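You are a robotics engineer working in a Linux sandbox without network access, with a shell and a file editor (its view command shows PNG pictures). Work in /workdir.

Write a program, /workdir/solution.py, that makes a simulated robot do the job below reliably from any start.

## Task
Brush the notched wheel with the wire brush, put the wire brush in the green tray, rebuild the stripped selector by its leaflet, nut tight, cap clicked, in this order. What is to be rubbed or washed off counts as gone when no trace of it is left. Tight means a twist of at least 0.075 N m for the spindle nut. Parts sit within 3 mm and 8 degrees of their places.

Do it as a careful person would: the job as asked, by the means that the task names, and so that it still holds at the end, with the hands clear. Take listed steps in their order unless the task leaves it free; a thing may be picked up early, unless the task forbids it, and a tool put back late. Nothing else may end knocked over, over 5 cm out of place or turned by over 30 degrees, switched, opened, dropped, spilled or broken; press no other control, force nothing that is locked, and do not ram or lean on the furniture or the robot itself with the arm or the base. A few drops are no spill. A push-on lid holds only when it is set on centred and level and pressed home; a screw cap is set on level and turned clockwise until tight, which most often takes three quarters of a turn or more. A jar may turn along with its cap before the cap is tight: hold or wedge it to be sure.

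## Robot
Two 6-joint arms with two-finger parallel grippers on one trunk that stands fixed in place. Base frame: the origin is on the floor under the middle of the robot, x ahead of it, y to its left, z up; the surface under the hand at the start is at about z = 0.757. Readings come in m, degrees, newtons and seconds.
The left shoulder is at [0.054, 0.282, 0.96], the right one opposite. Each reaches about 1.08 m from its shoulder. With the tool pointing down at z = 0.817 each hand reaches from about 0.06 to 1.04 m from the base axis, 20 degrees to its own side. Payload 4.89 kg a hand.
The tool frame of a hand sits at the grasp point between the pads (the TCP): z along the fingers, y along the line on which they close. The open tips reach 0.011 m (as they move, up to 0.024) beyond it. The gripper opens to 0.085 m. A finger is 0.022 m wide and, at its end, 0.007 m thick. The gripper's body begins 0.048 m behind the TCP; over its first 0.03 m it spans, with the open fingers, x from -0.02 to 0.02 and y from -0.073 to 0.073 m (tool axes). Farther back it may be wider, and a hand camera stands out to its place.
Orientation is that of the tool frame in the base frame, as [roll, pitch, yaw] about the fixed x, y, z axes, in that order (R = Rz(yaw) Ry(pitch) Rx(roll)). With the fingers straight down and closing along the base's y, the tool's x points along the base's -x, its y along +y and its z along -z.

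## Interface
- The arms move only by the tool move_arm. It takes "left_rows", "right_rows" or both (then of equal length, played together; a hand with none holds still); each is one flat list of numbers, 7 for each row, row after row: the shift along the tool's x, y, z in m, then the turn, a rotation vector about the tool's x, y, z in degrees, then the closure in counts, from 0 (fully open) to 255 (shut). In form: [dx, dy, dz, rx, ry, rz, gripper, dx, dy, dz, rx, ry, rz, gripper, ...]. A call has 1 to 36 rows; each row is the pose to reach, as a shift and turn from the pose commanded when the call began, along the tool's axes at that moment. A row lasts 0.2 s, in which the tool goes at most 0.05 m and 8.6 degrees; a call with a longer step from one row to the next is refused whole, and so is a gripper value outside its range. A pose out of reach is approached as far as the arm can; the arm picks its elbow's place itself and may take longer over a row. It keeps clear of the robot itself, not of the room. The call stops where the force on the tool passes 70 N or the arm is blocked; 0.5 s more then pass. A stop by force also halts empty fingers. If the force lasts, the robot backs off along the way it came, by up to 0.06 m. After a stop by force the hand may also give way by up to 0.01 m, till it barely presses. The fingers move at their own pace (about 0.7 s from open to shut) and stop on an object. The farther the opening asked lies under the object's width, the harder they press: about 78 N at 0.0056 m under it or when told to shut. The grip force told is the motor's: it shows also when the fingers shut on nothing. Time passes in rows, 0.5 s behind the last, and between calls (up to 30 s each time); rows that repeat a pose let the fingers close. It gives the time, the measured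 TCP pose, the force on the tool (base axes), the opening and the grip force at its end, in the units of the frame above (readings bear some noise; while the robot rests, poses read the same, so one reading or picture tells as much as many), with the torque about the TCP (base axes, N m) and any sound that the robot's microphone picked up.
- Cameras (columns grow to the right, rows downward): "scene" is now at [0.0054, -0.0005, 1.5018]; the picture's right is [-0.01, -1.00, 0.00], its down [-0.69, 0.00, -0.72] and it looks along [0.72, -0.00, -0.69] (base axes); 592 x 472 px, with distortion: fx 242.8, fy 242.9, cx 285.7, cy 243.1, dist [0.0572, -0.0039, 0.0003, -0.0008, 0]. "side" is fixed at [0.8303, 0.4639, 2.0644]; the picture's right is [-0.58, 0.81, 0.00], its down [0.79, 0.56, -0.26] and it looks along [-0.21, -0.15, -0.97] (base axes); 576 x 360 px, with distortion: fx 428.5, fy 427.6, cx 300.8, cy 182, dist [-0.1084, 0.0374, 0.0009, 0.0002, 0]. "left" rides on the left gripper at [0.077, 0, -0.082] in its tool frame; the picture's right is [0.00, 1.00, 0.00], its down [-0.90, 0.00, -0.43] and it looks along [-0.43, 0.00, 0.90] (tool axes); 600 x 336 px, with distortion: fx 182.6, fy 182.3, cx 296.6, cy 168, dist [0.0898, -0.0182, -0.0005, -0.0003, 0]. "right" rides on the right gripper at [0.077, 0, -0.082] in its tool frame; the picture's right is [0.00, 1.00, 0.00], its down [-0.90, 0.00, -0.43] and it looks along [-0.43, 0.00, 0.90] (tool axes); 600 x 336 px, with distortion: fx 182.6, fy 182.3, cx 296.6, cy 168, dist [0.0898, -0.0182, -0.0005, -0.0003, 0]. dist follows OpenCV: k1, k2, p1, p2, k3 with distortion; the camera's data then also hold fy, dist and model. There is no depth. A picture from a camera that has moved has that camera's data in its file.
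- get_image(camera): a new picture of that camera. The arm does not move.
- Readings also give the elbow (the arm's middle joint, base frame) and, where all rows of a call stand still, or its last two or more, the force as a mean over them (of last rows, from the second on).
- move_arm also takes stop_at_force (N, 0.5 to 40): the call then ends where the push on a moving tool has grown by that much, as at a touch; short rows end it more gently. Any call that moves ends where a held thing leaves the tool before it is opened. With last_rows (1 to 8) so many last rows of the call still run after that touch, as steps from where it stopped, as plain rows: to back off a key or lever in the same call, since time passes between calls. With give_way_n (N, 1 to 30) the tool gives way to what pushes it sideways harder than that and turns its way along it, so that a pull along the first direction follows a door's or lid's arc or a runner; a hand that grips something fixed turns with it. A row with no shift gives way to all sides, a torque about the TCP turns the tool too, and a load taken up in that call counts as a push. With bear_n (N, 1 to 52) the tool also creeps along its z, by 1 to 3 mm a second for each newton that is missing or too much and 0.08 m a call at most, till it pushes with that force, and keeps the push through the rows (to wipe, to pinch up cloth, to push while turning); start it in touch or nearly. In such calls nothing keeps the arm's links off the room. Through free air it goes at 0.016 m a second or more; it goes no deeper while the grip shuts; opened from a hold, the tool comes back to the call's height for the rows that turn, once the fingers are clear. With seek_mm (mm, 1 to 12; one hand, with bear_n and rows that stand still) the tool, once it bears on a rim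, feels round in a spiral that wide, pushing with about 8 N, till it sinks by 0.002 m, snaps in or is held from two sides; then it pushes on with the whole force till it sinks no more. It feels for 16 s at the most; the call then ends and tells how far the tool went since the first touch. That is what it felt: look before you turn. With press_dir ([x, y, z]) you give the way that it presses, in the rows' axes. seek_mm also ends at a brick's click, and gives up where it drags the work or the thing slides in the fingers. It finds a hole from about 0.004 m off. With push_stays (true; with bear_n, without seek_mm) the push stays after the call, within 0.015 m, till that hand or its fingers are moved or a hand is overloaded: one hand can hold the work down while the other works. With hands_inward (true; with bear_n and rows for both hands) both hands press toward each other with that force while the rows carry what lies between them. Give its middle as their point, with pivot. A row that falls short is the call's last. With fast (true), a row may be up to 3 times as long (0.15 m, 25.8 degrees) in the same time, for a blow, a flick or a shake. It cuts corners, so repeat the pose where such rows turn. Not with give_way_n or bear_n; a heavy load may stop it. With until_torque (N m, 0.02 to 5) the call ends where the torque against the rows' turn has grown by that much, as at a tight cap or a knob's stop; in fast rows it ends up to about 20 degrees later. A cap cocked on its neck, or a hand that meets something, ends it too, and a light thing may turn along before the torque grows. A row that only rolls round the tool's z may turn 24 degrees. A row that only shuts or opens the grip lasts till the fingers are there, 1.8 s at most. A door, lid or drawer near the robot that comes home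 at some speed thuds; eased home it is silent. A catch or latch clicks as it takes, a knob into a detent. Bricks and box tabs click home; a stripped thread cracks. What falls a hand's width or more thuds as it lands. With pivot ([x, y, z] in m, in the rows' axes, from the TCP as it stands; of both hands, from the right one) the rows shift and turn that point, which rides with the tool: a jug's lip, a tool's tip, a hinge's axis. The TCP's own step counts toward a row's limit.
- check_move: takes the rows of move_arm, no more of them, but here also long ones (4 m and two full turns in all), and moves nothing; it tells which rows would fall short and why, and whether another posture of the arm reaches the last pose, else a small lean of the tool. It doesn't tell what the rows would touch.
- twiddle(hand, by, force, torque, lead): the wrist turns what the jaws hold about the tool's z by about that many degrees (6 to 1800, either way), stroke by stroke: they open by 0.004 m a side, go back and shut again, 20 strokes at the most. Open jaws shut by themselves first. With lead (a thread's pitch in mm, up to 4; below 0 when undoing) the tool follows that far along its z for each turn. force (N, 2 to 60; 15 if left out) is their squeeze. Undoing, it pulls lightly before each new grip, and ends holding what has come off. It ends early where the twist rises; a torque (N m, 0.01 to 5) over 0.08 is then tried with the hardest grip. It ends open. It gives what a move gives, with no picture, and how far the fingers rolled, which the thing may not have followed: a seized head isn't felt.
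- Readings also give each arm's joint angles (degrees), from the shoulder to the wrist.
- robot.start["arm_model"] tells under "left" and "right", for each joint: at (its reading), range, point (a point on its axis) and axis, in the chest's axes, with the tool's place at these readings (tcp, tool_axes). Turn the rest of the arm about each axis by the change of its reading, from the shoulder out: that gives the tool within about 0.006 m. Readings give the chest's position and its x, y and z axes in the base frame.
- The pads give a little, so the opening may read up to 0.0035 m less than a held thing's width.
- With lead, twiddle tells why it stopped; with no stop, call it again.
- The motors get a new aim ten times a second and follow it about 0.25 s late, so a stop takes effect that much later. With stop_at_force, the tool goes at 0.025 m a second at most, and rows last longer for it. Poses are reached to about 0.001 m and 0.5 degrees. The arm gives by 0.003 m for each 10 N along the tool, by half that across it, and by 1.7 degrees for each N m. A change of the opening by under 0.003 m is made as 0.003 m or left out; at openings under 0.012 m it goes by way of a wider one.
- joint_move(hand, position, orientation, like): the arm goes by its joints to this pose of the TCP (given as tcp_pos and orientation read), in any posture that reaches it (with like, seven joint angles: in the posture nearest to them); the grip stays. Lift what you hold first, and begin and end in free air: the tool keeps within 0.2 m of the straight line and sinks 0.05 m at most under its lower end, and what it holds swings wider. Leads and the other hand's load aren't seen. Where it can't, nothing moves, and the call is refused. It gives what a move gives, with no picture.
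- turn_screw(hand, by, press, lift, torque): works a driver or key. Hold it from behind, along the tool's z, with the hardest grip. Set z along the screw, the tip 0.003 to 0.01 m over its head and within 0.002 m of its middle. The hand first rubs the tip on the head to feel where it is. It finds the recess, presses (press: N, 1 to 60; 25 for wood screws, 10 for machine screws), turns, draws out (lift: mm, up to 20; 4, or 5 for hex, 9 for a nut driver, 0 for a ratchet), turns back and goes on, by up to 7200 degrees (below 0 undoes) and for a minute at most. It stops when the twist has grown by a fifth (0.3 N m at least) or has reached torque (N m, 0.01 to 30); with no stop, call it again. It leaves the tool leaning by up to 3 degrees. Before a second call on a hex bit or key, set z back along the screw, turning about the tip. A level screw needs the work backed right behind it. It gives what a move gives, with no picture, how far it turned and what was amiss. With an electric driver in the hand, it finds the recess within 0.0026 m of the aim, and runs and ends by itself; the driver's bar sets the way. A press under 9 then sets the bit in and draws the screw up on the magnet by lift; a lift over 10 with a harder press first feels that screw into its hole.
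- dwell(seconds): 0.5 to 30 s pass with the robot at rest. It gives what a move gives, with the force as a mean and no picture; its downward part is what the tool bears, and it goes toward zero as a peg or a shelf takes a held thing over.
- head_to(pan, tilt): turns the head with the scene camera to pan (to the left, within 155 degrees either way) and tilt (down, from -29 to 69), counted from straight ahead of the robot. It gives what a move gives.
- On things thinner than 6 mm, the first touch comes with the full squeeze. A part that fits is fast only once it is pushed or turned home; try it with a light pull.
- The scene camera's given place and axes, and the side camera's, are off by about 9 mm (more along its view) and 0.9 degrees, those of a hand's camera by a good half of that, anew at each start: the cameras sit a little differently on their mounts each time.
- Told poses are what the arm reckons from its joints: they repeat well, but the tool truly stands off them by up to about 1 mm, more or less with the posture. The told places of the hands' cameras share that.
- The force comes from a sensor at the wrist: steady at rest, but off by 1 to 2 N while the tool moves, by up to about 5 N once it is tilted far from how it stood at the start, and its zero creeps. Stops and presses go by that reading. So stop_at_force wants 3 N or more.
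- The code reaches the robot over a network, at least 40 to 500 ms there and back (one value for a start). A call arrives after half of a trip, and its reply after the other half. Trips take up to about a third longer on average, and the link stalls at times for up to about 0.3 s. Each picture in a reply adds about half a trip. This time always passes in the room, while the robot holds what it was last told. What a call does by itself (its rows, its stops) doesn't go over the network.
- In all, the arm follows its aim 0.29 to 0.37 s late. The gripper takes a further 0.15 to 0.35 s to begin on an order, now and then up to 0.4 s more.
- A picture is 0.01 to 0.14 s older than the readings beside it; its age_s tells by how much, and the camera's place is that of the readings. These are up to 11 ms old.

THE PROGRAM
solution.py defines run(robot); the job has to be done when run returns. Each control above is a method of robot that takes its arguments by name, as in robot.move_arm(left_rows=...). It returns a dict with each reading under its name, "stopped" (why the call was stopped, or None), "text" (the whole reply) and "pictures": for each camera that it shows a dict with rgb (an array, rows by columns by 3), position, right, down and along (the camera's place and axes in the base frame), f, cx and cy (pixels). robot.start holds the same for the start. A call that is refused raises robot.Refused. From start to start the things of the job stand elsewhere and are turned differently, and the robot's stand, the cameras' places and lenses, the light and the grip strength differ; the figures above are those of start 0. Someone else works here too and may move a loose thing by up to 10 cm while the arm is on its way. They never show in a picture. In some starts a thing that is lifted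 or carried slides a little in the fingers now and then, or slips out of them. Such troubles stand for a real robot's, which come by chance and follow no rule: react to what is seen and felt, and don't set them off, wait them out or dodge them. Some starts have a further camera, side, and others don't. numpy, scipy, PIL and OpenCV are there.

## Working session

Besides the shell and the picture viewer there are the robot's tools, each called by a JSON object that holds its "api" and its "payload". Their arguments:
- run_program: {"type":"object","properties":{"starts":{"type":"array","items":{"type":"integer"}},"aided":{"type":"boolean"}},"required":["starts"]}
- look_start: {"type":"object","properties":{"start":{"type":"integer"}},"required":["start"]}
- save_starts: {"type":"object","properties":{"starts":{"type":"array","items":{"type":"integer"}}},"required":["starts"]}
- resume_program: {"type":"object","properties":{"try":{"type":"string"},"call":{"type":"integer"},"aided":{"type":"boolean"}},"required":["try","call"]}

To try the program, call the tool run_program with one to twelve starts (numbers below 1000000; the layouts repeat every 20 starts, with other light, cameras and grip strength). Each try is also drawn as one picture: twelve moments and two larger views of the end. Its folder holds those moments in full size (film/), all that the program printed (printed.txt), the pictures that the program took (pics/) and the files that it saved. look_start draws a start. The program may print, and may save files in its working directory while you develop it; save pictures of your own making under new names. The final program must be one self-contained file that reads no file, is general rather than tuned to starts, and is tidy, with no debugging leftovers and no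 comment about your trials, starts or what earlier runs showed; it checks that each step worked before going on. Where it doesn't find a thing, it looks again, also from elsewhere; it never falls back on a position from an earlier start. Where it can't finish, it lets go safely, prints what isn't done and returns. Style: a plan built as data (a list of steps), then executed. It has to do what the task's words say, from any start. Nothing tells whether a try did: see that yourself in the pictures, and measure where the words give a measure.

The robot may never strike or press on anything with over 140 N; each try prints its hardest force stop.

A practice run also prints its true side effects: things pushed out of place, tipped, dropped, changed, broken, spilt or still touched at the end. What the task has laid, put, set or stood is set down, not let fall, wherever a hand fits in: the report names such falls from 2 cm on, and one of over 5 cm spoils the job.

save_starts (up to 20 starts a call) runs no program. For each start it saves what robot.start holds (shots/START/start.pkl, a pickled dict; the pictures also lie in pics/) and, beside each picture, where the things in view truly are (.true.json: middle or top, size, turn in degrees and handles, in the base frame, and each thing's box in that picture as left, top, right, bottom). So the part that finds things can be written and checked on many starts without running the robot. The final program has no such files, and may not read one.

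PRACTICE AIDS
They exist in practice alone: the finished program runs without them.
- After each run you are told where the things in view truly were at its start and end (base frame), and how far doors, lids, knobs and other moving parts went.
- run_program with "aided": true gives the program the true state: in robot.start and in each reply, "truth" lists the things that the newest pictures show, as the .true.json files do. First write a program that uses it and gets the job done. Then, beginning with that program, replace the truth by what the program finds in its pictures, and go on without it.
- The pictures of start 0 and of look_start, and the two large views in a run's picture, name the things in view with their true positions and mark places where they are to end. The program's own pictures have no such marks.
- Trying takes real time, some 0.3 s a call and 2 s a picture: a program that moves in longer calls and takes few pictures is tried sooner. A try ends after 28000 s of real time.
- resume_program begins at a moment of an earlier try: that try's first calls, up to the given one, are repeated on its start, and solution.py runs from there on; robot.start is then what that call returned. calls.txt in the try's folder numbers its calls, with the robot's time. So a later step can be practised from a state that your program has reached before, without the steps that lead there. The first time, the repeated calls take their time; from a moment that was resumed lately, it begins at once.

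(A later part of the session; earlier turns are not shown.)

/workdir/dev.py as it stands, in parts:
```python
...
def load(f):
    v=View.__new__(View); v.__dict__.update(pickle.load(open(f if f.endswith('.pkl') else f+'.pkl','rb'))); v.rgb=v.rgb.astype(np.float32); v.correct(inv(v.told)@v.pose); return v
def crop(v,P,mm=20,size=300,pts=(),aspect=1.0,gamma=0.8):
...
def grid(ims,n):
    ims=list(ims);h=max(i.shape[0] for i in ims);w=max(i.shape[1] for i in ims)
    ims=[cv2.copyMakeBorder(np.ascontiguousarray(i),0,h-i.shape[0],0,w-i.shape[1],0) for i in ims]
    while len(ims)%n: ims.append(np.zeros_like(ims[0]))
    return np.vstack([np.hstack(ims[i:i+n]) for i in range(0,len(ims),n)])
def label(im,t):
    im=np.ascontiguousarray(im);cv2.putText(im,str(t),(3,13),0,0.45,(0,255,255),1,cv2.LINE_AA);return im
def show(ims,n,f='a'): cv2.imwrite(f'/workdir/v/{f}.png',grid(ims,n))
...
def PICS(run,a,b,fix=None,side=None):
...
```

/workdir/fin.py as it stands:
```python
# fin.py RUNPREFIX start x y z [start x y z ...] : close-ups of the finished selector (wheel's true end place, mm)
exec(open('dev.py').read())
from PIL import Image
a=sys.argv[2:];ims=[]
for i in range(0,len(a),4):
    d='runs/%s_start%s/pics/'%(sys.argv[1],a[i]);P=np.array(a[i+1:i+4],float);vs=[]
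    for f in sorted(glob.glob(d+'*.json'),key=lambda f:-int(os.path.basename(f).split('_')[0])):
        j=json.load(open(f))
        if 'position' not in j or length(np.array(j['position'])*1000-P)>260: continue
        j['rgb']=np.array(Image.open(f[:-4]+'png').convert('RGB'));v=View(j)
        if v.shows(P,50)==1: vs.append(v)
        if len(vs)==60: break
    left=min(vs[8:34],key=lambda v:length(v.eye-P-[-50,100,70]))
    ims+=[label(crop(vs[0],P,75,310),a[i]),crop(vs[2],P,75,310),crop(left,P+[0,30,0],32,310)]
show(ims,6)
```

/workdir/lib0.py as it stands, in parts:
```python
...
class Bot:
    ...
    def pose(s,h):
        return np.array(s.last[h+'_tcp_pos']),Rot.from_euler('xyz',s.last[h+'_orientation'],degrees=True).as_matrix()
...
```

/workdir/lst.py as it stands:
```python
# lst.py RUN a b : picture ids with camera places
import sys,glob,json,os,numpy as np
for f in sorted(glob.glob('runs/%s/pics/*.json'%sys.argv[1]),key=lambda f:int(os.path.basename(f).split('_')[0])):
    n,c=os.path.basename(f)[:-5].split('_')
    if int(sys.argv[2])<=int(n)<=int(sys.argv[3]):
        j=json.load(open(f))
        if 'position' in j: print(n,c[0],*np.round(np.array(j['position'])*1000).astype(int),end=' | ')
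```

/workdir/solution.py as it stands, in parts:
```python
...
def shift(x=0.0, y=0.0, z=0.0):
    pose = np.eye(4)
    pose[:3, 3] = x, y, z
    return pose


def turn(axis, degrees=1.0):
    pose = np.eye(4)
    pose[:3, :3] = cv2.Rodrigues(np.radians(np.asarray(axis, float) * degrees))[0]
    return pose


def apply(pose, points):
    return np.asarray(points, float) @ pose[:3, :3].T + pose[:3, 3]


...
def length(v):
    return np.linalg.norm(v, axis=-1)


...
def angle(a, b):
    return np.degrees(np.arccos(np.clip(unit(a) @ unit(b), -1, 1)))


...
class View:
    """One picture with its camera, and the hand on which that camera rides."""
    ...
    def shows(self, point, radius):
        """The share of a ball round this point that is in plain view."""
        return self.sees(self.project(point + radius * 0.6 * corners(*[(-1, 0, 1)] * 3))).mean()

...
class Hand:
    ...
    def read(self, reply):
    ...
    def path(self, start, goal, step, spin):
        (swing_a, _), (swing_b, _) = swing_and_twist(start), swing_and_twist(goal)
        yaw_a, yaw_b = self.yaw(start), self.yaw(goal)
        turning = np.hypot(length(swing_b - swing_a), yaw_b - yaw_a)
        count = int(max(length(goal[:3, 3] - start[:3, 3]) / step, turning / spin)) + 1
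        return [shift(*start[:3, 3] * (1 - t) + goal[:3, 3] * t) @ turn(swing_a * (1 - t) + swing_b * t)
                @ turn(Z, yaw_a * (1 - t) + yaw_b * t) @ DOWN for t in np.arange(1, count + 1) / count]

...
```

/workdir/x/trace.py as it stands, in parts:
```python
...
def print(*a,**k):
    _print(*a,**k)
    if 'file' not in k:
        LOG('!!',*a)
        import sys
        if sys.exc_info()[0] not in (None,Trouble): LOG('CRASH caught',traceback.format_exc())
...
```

View /workdir/v/a.png

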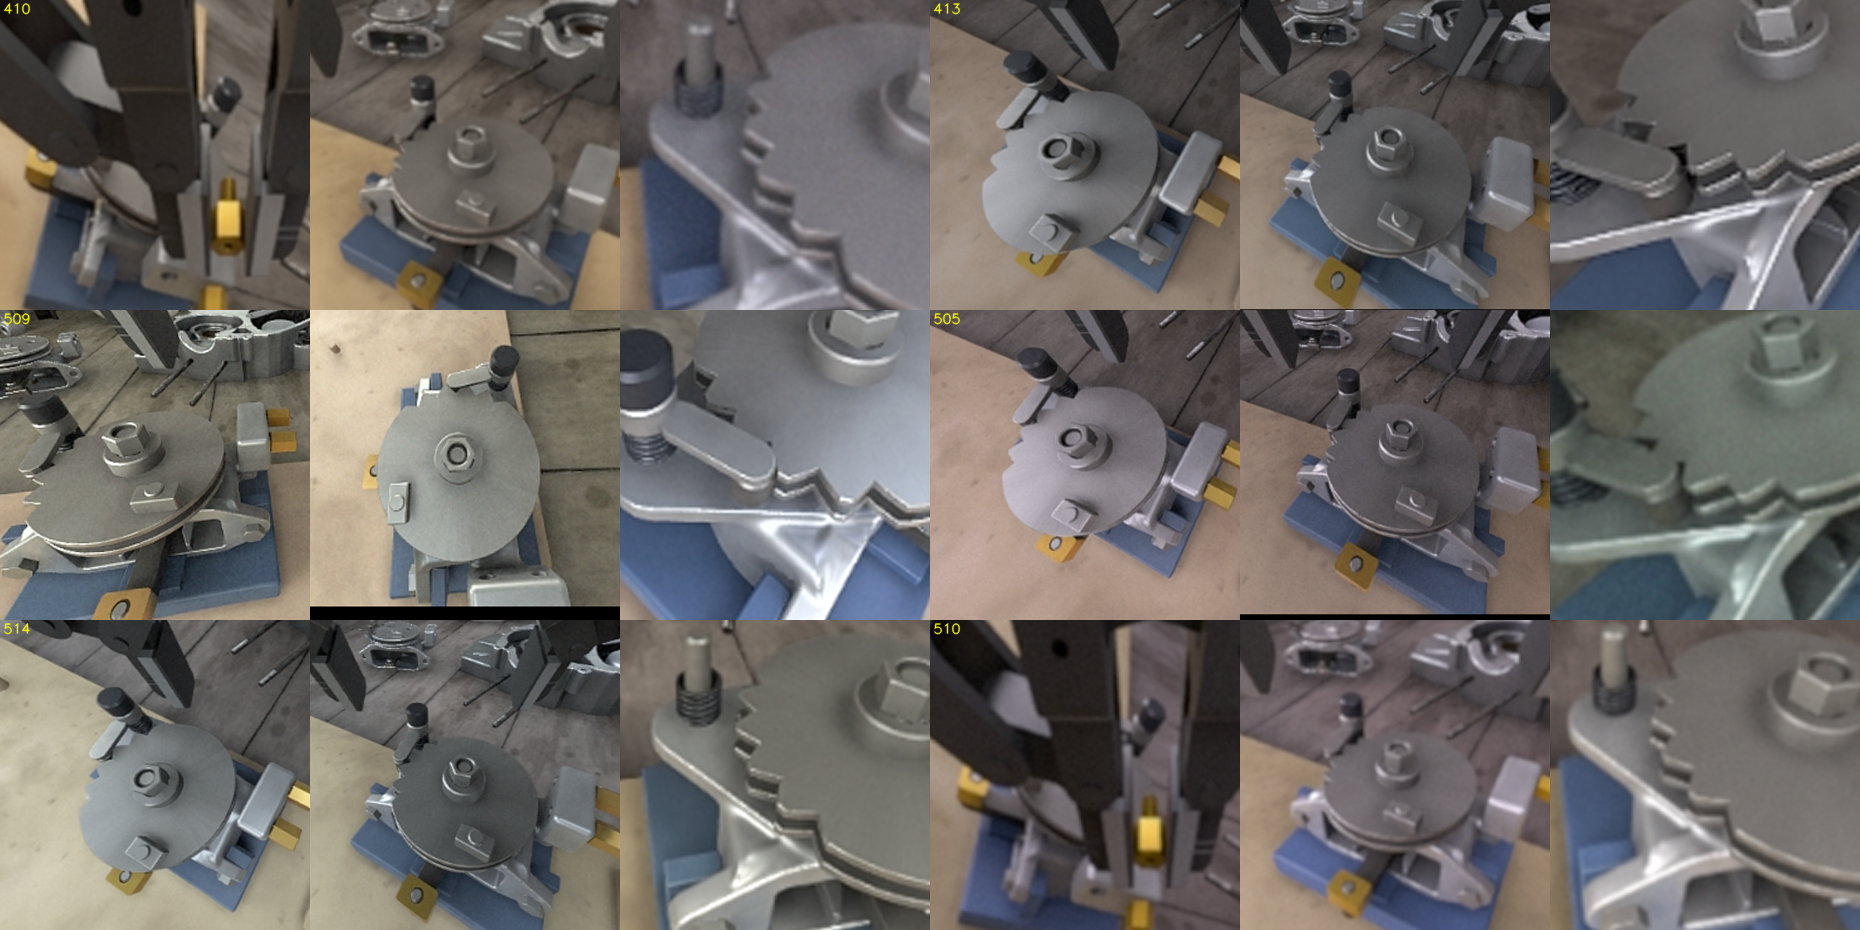

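View /workdir/runs/053_start514/film.png

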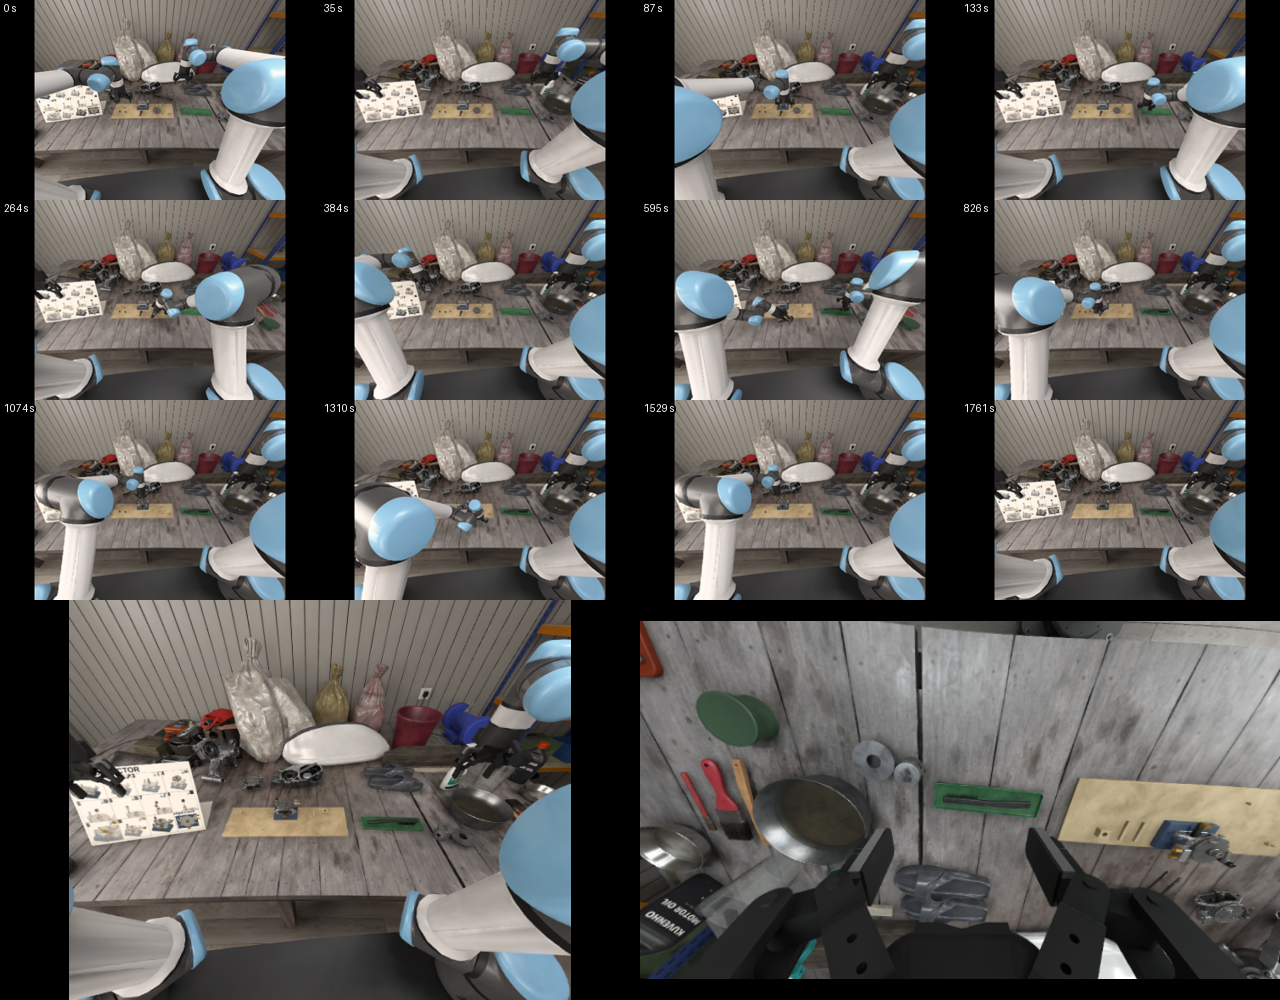

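```bash
cd /workdir && cmp solution.py bak/solution053.py && cat > teeth.py <<'E'
# teeth.py RUN start x y z yaw ... : views of the notches (wheel's true end place), from the left and back left
exec(open('dev.py').read())
a=sys.argv[2:];ims=[]
from PIL import Image
for i in range(0,len(a),5):
    d='runs/%s_start%s/pics/'%(sys.argv[1],a[i]);F=shift(*np.array(a[i+1:i+4],float))@turn(Z,float(a[i+4]));P=apply(F,(-32,0,-4));vs=[]
    fs=sorted(glob.glob(d+'*.json'),key=lambda f:-int(os.path.basename(f).split('_')[0]))
    for f in fs[:int(len(fs)*.45)]:
        j=json.load(open(f))
        if 'position' not in j or length(np.array(j['position'])*1000-P)>230: continue
        j['rgb']=np.array(Image.open(f[:-4]+'png').convert('RGB'));v=View(j);v.id=int(os.path.basename(f).split('_')[0])
        if v.shows(P,25)==1: vs.append(v)
    best=sorted(vs,key=lambda v:angle(v.eye-P,F[:3,:3]@[-1,.3,.6]))[:6]
    ims+=[label(crop(v,P,28,250),'%s #%d'%(a[i],v.id)) for v in sorted(best,key=lambda v:v.id)]
show(ims,6)
E
python3 teeth.py 053 509 644 193 831 -95 413 622 49 849 -93; cp v/a.png v/b.png; cat > t1.py <<'E'
exec(open('dev.py').read())
vs=PICS('053_start509',1,470)
P=np.array([695,69,771.]);b=[v for v in vs if v.id<300 and v.shows(P,40)==1];b=sorted(b,key=lambda v:length(v.eye-P))[:2]
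held=[v for v in vs if v.hand.name=='left' and 40<angle(v.hand.pose[:3,2],-Z)<50 and v.id>200]
print([v.id for v in held])
ims=[label(crop(v,P,48,375),'before %d'%v.id) for v in b]+[label(crop(v,apply(v.hand.pose,(18,0,22)),38,375),'held %d'%v.id) for v in (held[0],held[-1])]
cv2.imwrite('v/a.png',np.vstack([grid(ims,4),cv2.imread('v/b.png')]))
E
python3 t1.py
```

```text
[279, 280, 318]
```

View /workdir/v/a.png

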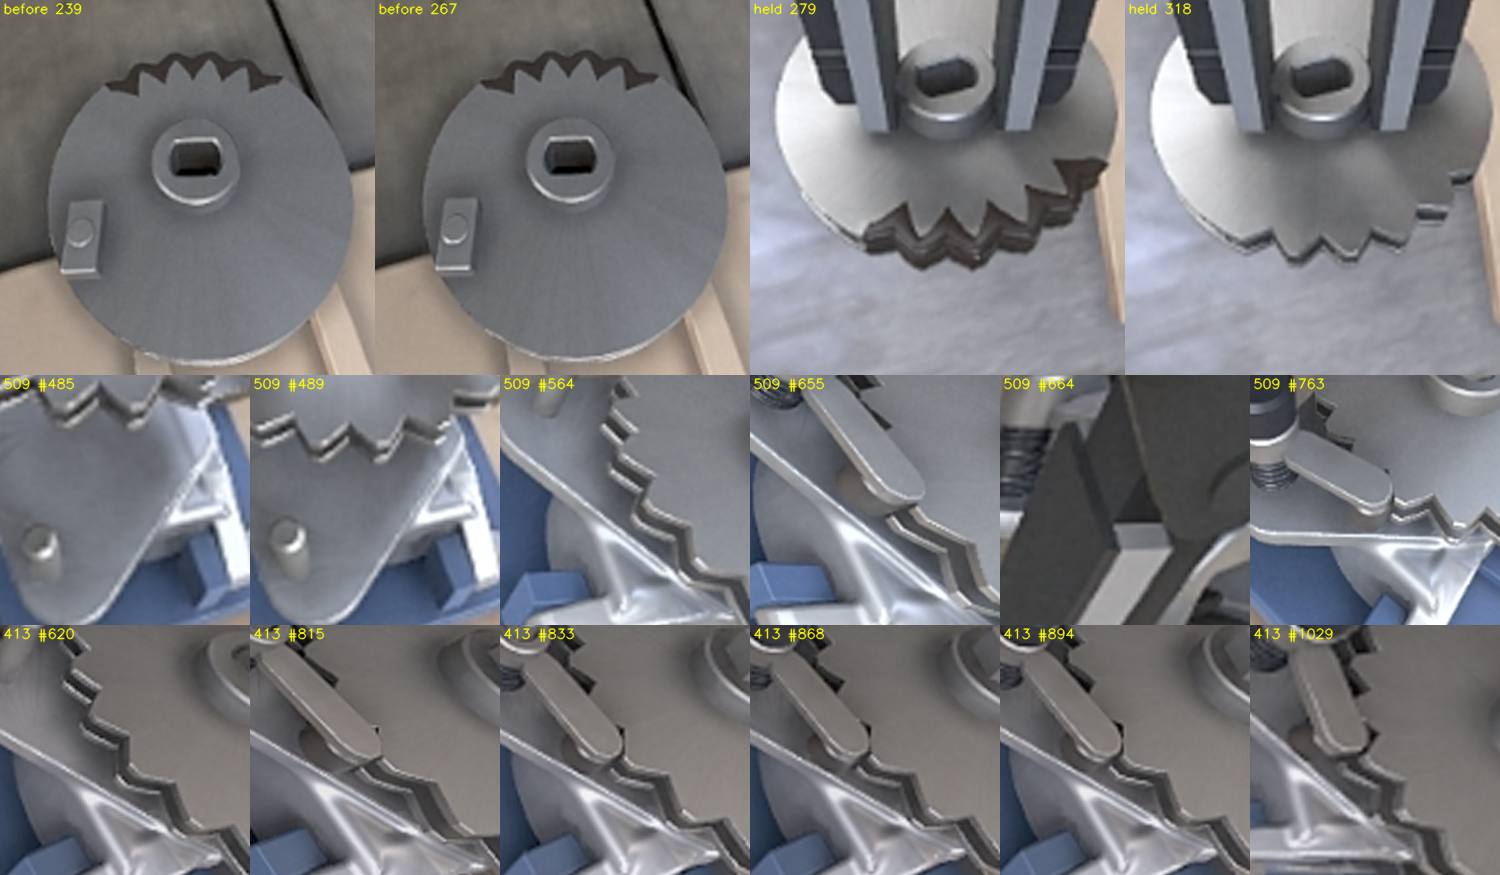

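{"api": "run_program", "payload": {"starts": [501,502,503,508,516,519]}}

```text
start 501: the program ran to its end; ended at 3832 s after 2052 calls; force stops 0; side effects: none; picture: runs/054_start501/film.png
truly, at the start (base frame, m): wire brush middle [0.915, -0.22, 0.78], turned 59.0 degrees; notched wheel middle [0.773, -0.078, 0.791], turned 81.0 degrees; green tray top [0.685, -0.463, 0.769], turned -92.0 degrees; shift arm middle [0.643, -0.041, 0.783], turned -79.0 degrees; selector spindle middle [0.767, -0.157, 0.806], turned -99.0 degrees; lever spring middle [0.873, 0.13, 0.772], turned 13.0 degrees; detent lever middle [0.79, 0.372, 0.771], turned 2.0 degrees; brass shoe middle [0.702, 0.086, 0.779], turned -58.0 degrees; cable adjuster middle [0.661, -0.135, 0.78], turned -9.0 degrees; cable adjuster middle [0.651, -0.198, 0.78], turned -9.0 degrees; spindle nut middle [0.832, 0.187, 0.779], turned 10.0 degrees; black pivot cap middle [0.795, 0.251, 0.779], turned -45.0 degrees; green tray middle [0.685, -0.463, 0.772], turned -92.0 degrees; piston middle [0.545, -0.641, 0.794], turned -69.0 degrees; selector parts board middle [0.745, 0.046, 0.779], turned -99.0 degrees; selector housing middle [0.791, 0.049, 0.818], turned -99.0 degrees
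truly, at the end (base frame, m): wire brush middle [0.687, -0.464, 0.784], turned -92.0 degrees; notched wheel middle [0.552, -0.003, 0.774], turned -1.0 degrees; green tray top [0.685, -0.461, 0.769], turned -92.0 degrees; shift arm middle [0.769, 0.052, 0.808], turned -99.0 degrees; selector spindle middle [0.776, -0.02, 0.806], turned -146.0 degrees; detent lever middle [0.79, 0.372, 0.771], turned 2.0 degrees; brass shoe middle [0.716, 0.152, 0.779], turned -61.0 degrees; cable adjuster middle [0.661, -0.135, 0.78], turned -9.0 degrees; cable adjuster middle [0.651, -0.198, 0.78], turned -9.0 degrees; spindle nut middle [0.832, 0.187, 0.779], turned 10.0 degrees; black pivot cap middle [0.795, 0.251, 0.779], turned -45.0 degrees; piston middle [0.545, -0.641, 0.794], turned -69.0 degrees; stator plate middle [0.517, -0.723, 0.775], turned -89.0 degrees; green tray middle [0.685, -0.461, 0.772], turned -92.0 degrees
truly, parts that move: roller lever turns from 0 (shut) to 18 (open) degrees: 0.1 at the start, 0.1 to 0.1 on the way, 0.1 at the end; selector wheel turns from -36 (shut) to 36 (open) degrees: 0 at the start, 0 to 0 on the way, 0 at the end; lever roller turns from 0 (shut) to 360 (open) degrees: 0.2 at the start, 0.2 to 0.2 on the way, 0.2 at the end; degreaser spray trigger turns from 0 (shut) to 20 (open) degrees: -0 at the start, -0 to -0 on the way, -0 at the end
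set the notched wheel down: the notched wheel slipped from the fingers
put in the spindle: the spindle slipped from the fingers
put in the spindle: the spindle is not to be found
put in the spindle: the spindle is not to be found
put in the spindle: the spindle is not to be found
put in the spindle: the spindle is not to be found
put in the spindle: the spindle is not to be found
put in the spindle: the spindle is not to be found
Not done: put in the spindle; put on the notched wheel; screw the nut tight; turn the wheel back to its middle notch; put on the spring; put on the detent lever; put on the cap; press the cap until it clicks; put on the brass shoe; plug in the back cable adjuster; plug in the front cable adjuster; push the cable adjusters home; see that the wheel still stands straight; see that the wire brush is still in the green tray

start 502: the program ran to its end; ended at 1873 s after 976 calls; force stops 0; side effects: none; picture: runs/054_start502/film.png
truly, at the start (base frame, m): wire brush middle [0.889, -0.198, 0.771], turned 148.0 degrees; notched wheel middle [0.672, 0.014, 0.782], turned 84.0 degrees; green tray top [0.608, -0.346, 0.761], turned -79.0 degrees; shift arm middle [0.574, 0.184, 0.775], turned -50.0 degrees; selector spindle middle [0.67, -0.064, 0.797], turned -96.0 degrees; lever spring middle [0.519, 0.012, 0.763], turned -20.0 degrees; detent lever middle [0.754, 0.313, 0.771], turned 158.0 degrees; brass shoe middle [0.561, 0.441, 0.762], turned 166.0 degrees; cable adjuster middle [0.565, -0.048, 0.771], turned -6.0 degrees; cable adjuster middle [0.558, -0.11, 0.771], turned -6.0 degrees; spindle nut middle [0.658, 0.292, 0.77], turned 146.0 degrees; black pivot cap middle [0.643, 0.373, 0.77], turned 65.0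 degrees; green tray middle [0.608, -0.346, 0.763], turned -79.0 degrees; selector housing middle [0.684, 0.139, 0.809], turned -96.0 degrees; selector parts board middle [0.639, 0.134, 0.77], turned -96.0 degrees
truly, at the end (base frame, m): wire brush middle [0.608, -0.348, 0.775], turned -79.0 degrees; notched wheel middle [0.682, 0.138, 0.837], turned -98.0 degrees; green tray top [0.608, -0.346, 0.761], turned -79.0 degrees; shift arm middle [0.662, 0.141, 0.799], turned -97.0 degrees; detent lever middle [0.701, 0.179, 0.838], turned -96.0 degrees; brass shoe middle [0.637, 0.144, 0.803], turned 82.0 degrees; cable adjuster middle [0.706, 0.075, 0.833], turned -8.0 degrees; cable adjuster middle [0.685, 0.078, 0.833], turned -7.0 degrees; spindle nut middle [0.683, 0.138, 0.85], turned 50.0 degrees; black pivot cap middle [0.713, 0.178, 0.852], turned 56.0 degrees; piston middle [0.47, -0.562, 0.786], turned -66.0 degrees; stator plate middle [0.445, -0.644, 0.767], turned -86.0 degrees; green tray middle [0.608, -0.346, 0.763], turned -79.0 degrees
truly, parts that move: degreaser spray trigger turns from 0 (shut) to 20 (open) degrees: -0 at the start, -0 to -0 on the way, -0 at the end; roller lever turns from 0 (shut) to 18 (open) degrees: 0.1 at the start, 0.1 to 0.1 on the way, 0.1 at the end; selector wheel turns from -36 (shut) to 36 (open) degrees: 0 at the start, 0 to 0 on the way, 0 at the end; lever roller turns from 0 (shut) to 360 (open) degrees: 0.2 at the start, 0.2 to 0.2 on the way, 0.2 at the end
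All steps are done.

start 503: the program ran to its end; ended at 2030 s after 985 calls; force stops 0; side effects: none; picture: runs/054_start503/film.png
truly, at the start (base frame, m): wire brush middle [0.929, -0.037, 0.771], turned 17.0 degrees; notched wheel middle [0.735, 0.131, 0.782], turned 90.0 degrees; green tray top [0.693, -0.242, 0.761], turned -77.0 degrees; shift arm middle [0.584, 0.363, 0.769], turned -175.0 degrees; selector spindle middle [0.742, 0.055, 0.797], turned -90.0 degrees; lever spring middle [0.797, 0.45, 0.764], turned -85.0 degrees; detent lever middle [0.585, 0.242, 0.765], turned -156.0 degrees; brass shoe middle [0.63, 0.26, 0.771], turned 89.0 degrees; cable adjuster middle [0.638, 0.06, 0.771], turned 0.0 degrees; cable adjuster middle [0.637, -0.001, 0.771], turned 0.0 degrees; spindle nut middle [0.671, 0.335, 0.77], turned 129.0 degrees; black pivot cap middle [0.691, 0.421, 0.771], turned -155.0 degrees; green tray middle [0.693, -0.242, 0.764], turned -77.0 degrees; selector parts board middle [0.69, 0.245, 0.771], turned -90.0 degrees; selector housing middle [0.734, 0.254, 0.809], turned -90.0 degrees; piston middle [0.599, -0.465, 0.787], turned -60.0 degrees
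truly, at the end (base frame, m): wire brush middle [0.691, -0.243, 0.775], turned -77.0 degrees; notched wheel middle [0.732, 0.254, 0.836], turned -90.0 degrees; green tray top [0.693, -0.242, 0.761], turned -77.0 degrees; shift arm middle [0.712, 0.255, 0.799], turned -91.0 degrees; selector spindle middle [0.732, 0.254, 0.821], turned -90.0 degrees; lever spring middle [0.757, 0.296, 0.831], turned -30.0 degrees; detent lever middle [0.746, 0.296, 0.837], turned -89.0 degrees; brass shoe middle [0.686, 0.255, 0.803], turned 87.0 degrees; cable adjuster middle [0.762, 0.195, 0.832], turned -1.0 degrees; cable adjuster middle [0.741, 0.195, 0.832], turned 0.0 degrees; spindle nut middle [0.732, 0.254, 0.849], turned 83.0 degrees; black pivot cap middle [0.757, 0.296, 0.851], turned -173.0 degrees; piston middle [0.599, -0.465, 0.787], turned -60.0 degrees; stator plate middle [0.584, -0.55, 0.767], turned -80.0 degrees; grease tin lid middle [0.518, -0.795, 0.805], turned -90.0 degrees
truly, parts that move: roller lever turns from 0 (shut) to 18 (open) degrees: 0 at the start, 0 to 0 on the way, 0 at the end; selector wheel turns from -36 (shut) to 36 (open) degrees: 0 at the start, 0 to 0 on the way, 0 at the end; degreaser spray trigger turns from 0 (shut) to 20 (open) degrees: -0 at the start, -0 to -0 on the way, -0 at the end; lever roller turns from 0 (shut) to 360 (open) degrees: 0 at the start, 0 to 0 on the way, 0 at the end
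All steps are done.

start 508: the program ran to its end; ended at 1751 s after 851 calls; force stops 0; side effects: none; picture: runs/054_start508/film.png
truly, at the start (base frame, m): wire brush middle [0.792, 0.027, 0.781], turned 78.0 degrees; notched wheel middle [0.575, 0.127, 0.789], turned 1.0 degrees; green tray top [0.556, -0.259, 0.77], turned -81.0 degrees; shift arm middle [0.47, 0.031, 0.779], turned -20.0 degrees; selector spindle middle [0.641, 0.053, 0.807], turned -87.0 degrees; lever spring middle [0.65, 0.38, 0.781], turned 97.0 degrees; detent lever middle [0.47, 0.217, 0.775], turned -46.0 degrees; brass shoe middle [0.571, 0.447, 0.78], turned -89.0 degrees; cable adjuster middle [0.533, 0.051, 0.78], turned 3.0 degrees; cable adjuster middle [0.537, -0.013, 0.78], turned 3.0 degrees; spindle nut middle [0.553, 0.326, 0.779], turned -169.0 degrees; black pivot cap middle [0.508, 0.433, 0.78], turned -148.0 degrees; green tray middle [0.556, -0.259, 0.773], turned -81.0 degrees; selector housing middle [0.619, 0.258, 0.819], turned -87.0 degrees; selector wheel middle [0.829, 0.481, 0.813], turned to 0.0 degrees (shut -36.0, open 36.0); roller lever middle [0.829, 0.528, 0.82], turned to 0.1 degrees (shut 0.0, open 18.0)
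truly, at the end (base frame, m): wire brush middle [0.555, -0.258, 0.785], turned -80.0 degrees; notched wheel middle [0.619, 0.257, 0.848], turned -87.0 degrees; green tray top [0.556, -0.259, 0.77], turned -81.0 degrees; shift arm middle [0.597, 0.256, 0.809], turned -87.0 degrees; detent lever middle [0.63, 0.301, 0.848], turned -86.0 degrees; brass shoe middle [0.571, 0.255, 0.813], turned -90.0 degrees; cable adjuster middle [0.653, 0.198, 0.843], turned 2.0 degrees; cable adjuster middle [0.631, 0.197, 0.843], turned 3.0 degrees; piston middle [0.528, -0.469, 0.794], turned -57.0 degrees; stator plate middle [0.519, -0.555, 0.777], turned -77.0 degrees; grease tin lid middle [0.469, -0.803, 0.812], turned -87.0 degrees
truly, parts that move: selector wheel turns from -36 (shut) to 36 (open) degrees: 0 at the start, 0 to 0 on the way, 0 at the end; roller lever turns from 0 (shut) to 18 (open) degrees: 0.1 at the start, 0.1 to 0.1 on the way, 0.1 at the end; degreaser spray trigger turns from 0 (shut) to 20 (open) degrees: -0 at the start, -0 to -0 on the way, -0 at the end; lever roller turns from 0 (shut) to 360 (open) degrees: 0.1 at the start, 0.1 to 0.1 on the way, 0.1 at the end
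All steps are done.

start 516: the program ran to its end; ended at 2141 s after 1017 calls; force stops 0; side effects: none; picture: runs/054_start516/film.png
truly, at the start (base frame, m): wire brush middle [0.817, -0.23, 0.777], turned 56.0 degrees; notched wheel middle [0.626, -0.053, 0.784], turned -180.0 degrees; green tray top [0.586, -0.397, 0.766], turned -83.0 degrees; shift arm middle [0.539, -0.051, 0.78], turned -33.0 degrees; selector spindle middle [0.689, -0.11, 0.803], turned -93.0 degrees; lever spring middle [0.733, 0.308, 0.777], turned 141.0 degrees; detent lever middle [0.542, 0.155, 0.768], turned -174.0 degrees; brass shoe middle [0.55, 0.362, 0.771], turned 177.0 degrees; cable adjuster middle [0.582, -0.099, 0.776], turned -3.0 degrees; cable adjuster middle [0.578, -0.162, 0.776], turned -3.0 degrees; spindle nut middle [0.686, 0.229, 0.775], turned 134.0 degrees; black pivot cap middle [0.647, 0.254, 0.776], turned 48.0 degrees; green tray middle [0.586, -0.397, 0.769], turned -83.0 degrees; selector housing middle [0.692, 0.096, 0.815], turned -93.0 degrees; selector parts board middle [0.646, 0.089, 0.776], turned -93.0 degrees; piston middle [0.517, -0.615, 0.79], turned -63.0 degrees
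truly, at the end (base frame, m): 
truly, parts that move: roller lever turns from 0 (shut) to 18 (open) degrees: 0.1 at the start, 0.1 to 0.1 on the way, 0.1 at the end; selector wheel turns from -36 (shut) to 36 (open) degrees: 0 at the start, 0 to 0 on the way, 0 at the end; lever roller turns from 0 (shut) to 360 (open) degrees: 0.2 at the start, 0.2 to 0.2 on the way, 0.2 at the end
All steps are done.

start 519: the program ran to its end; ended at 1898 s after 1054 calls; force stops 0; side effects: none; picture: runs/054_start519/film.png
truly, at the start (base frame, m): wire brush middle [0.927, 0.032, 0.765], turned 87.0 degrees; notched wheel middle [0.756, 0.165, 0.775], turned -88.0 degrees; green tray top [0.722, -0.23, 0.754], turned -94.0 degrees; shift arm middle [0.543, 0.375, 0.762], turned -150.0 degrees; selector spindle middle [0.74, 0.086, 0.79], turned -85.0 degrees; lever spring middle [0.591, 0.479, 0.765], turned -13.0 degrees; detent lever middle [0.538, 0.513, 0.755], turned -65.0 degrees; brass shoe middle [0.596, 0.514, 0.764], turned -86.0 degrees; cable adjuster middle [0.636, 0.081, 0.764], turned 5.0 degrees; cable adjuster middle [0.641, 0.02, 0.764], turned 5.0 degrees; spindle nut middle [0.642, 0.411, 0.763], turned 42.0 degrees; black pivot cap middle [0.682, 0.559, 0.764], turned -97.0 degrees; selector housing middle [0.713, 0.284, 0.802], turned -85.0 degrees; gear selector leaflet middle [0.617, 0.912, 0.884], turned -93.0 degrees; roller lever middle [0.915, 0.563, 0.806], turned to 0.1 degrees (shut 0.0, open 18.0); selector parts board middle [0.67, 0.271, 0.764], turned -85.0 degrees
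truly, at the end (base frame, m): wire brush middle [0.721, -0.23, 0.768], turned 85.0 degrees; notched wheel middle [0.712, 0.283, 0.83], turned -86.0 degrees; green tray top [0.722, -0.23, 0.754], turned -94.0 degrees; shift arm middle [0.692, 0.282, 0.792], turned -86.0 degrees; selector spindle middle [0.712, 0.284, 0.814], turned -86.0 degrees; lever spring middle [0.733, 0.328, 0.824], turned 29.0 degrees; detent lever middle [0.722, 0.326, 0.83], turned -84.0 degrees; brass shoe middle [0.666, 0.281, 0.796], turned -85.0 degrees; cable adjuster middle [0.726, 0.226, 0.825], turned 4.0 degrees; cable adjuster middle [0.747, 0.228, 0.825], turned 5.0 degrees; spindle nut middle [0.712, 0.284, 0.842], turned -48.0 degrees; black pivot cap middle [0.733, 0.328, 0.844], turned -112.0 degrees; piston middle [0.647, -0.445, 0.779], turned -55.0 degrees; stator plate middle [0.64, -0.531, 0.761], turned -75.0 degrees; grease tin lid middle [0.598, -0.781, 0.796], turned -85.0 degrees
truly, parts that move: roller lever turns from 0 (shut) to 18 (open) degrees: 0.1 at the start, 0.1 to 0.1 on the way, 0.1 at the end; selector wheel turns from -36 (shut) to 36 (open) degrees: 0 at the start, 0 to 0 on the way, 0 at the end; degreaser spray trigger turns from 0 (shut) to 20 (open) degrees: -0 at the start, -0 to -0 on the way, -0 at the end; lever roller turns from 0 (shut) to 360 (open) degrees: 0.2 at the start, 0.2 to 0.2 on the way, 0.2 at the end
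All steps are done.
```

```bash
cd /workdir; python3 fin.py 054 502 682 138 837 503 732 254 836 508 619 257 848 516 691 96 843 519 712 283 830; cp v/a.png v/b.png; cat > t1.py <<'E'
exec(open('dev.py').read())
vs=PICS('054_start501',560,900);P=np.array([776,-20,806.])
b=[]
for v in sorted([v for v in vs if v.shows(P,40)==1],key=lambda v:length(v.eye-P)):
    if all(angle(v.eye-P,w.eye-P)>22 for w in b): b.append(v)
ims=[label(crop(v,P,60,310),'501 #%d'%v.id) for v in b[:3]]
im=cv2.imread('v/b.png');im[620:,930:]=grid(ims,3);cv2.imwrite('v/a.png',im)
E
python3 t1.py; python3 lst.py 054_start501 395 560
```

```text
395 l 560 28 950 | 396 l 560 28 950 | 433 l 561 28 950 | 452 r 640 -297 966 | 454 r 496 -407 966 | 456 r 560 -578 966 | 458 r 665 -456 966 | 460 r 405 -83 973 | 462 r 325 -244 973 | 464 r 452 -372 975 | 467 r 496 -215 974 | 469 r 407 -84 975 | 471 r 324 -244 972 | 473 r 453 -372 974 | 475 r 497 -215 974 | 477 r 507 -194 908 | 483 r 642 -296 966 | 486 r 499 -408 966 | 489 r 562 -578 966 | 492 r 667 -456 966 | 493 r 667 -456 965 | 502 r 643 -298 965 | 504 r 500 -408 966 | 506 r 560 -579 966 | 508 r 668 -456 966 | 510 r 644 -304 979 | 512 r 500 -413 977 | 514 r 561 -582 978 | 516 r 669 -463 978 | 518 r 550 -55 889 | 520 r 604 -143 890 | 522 r 703 -119 890 | 525 r 643 -51 900 | 529 r 758 134 958 | 531 r 673 94 959 | 533 r 704 -18 958 | 535 r 772 44 980 | 537 r 548 -61 907 | 543 r 673 66 996 | 548 r 638 72 911 | 557 r 748 137 934 | 560 r 669 90 915 | 
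```

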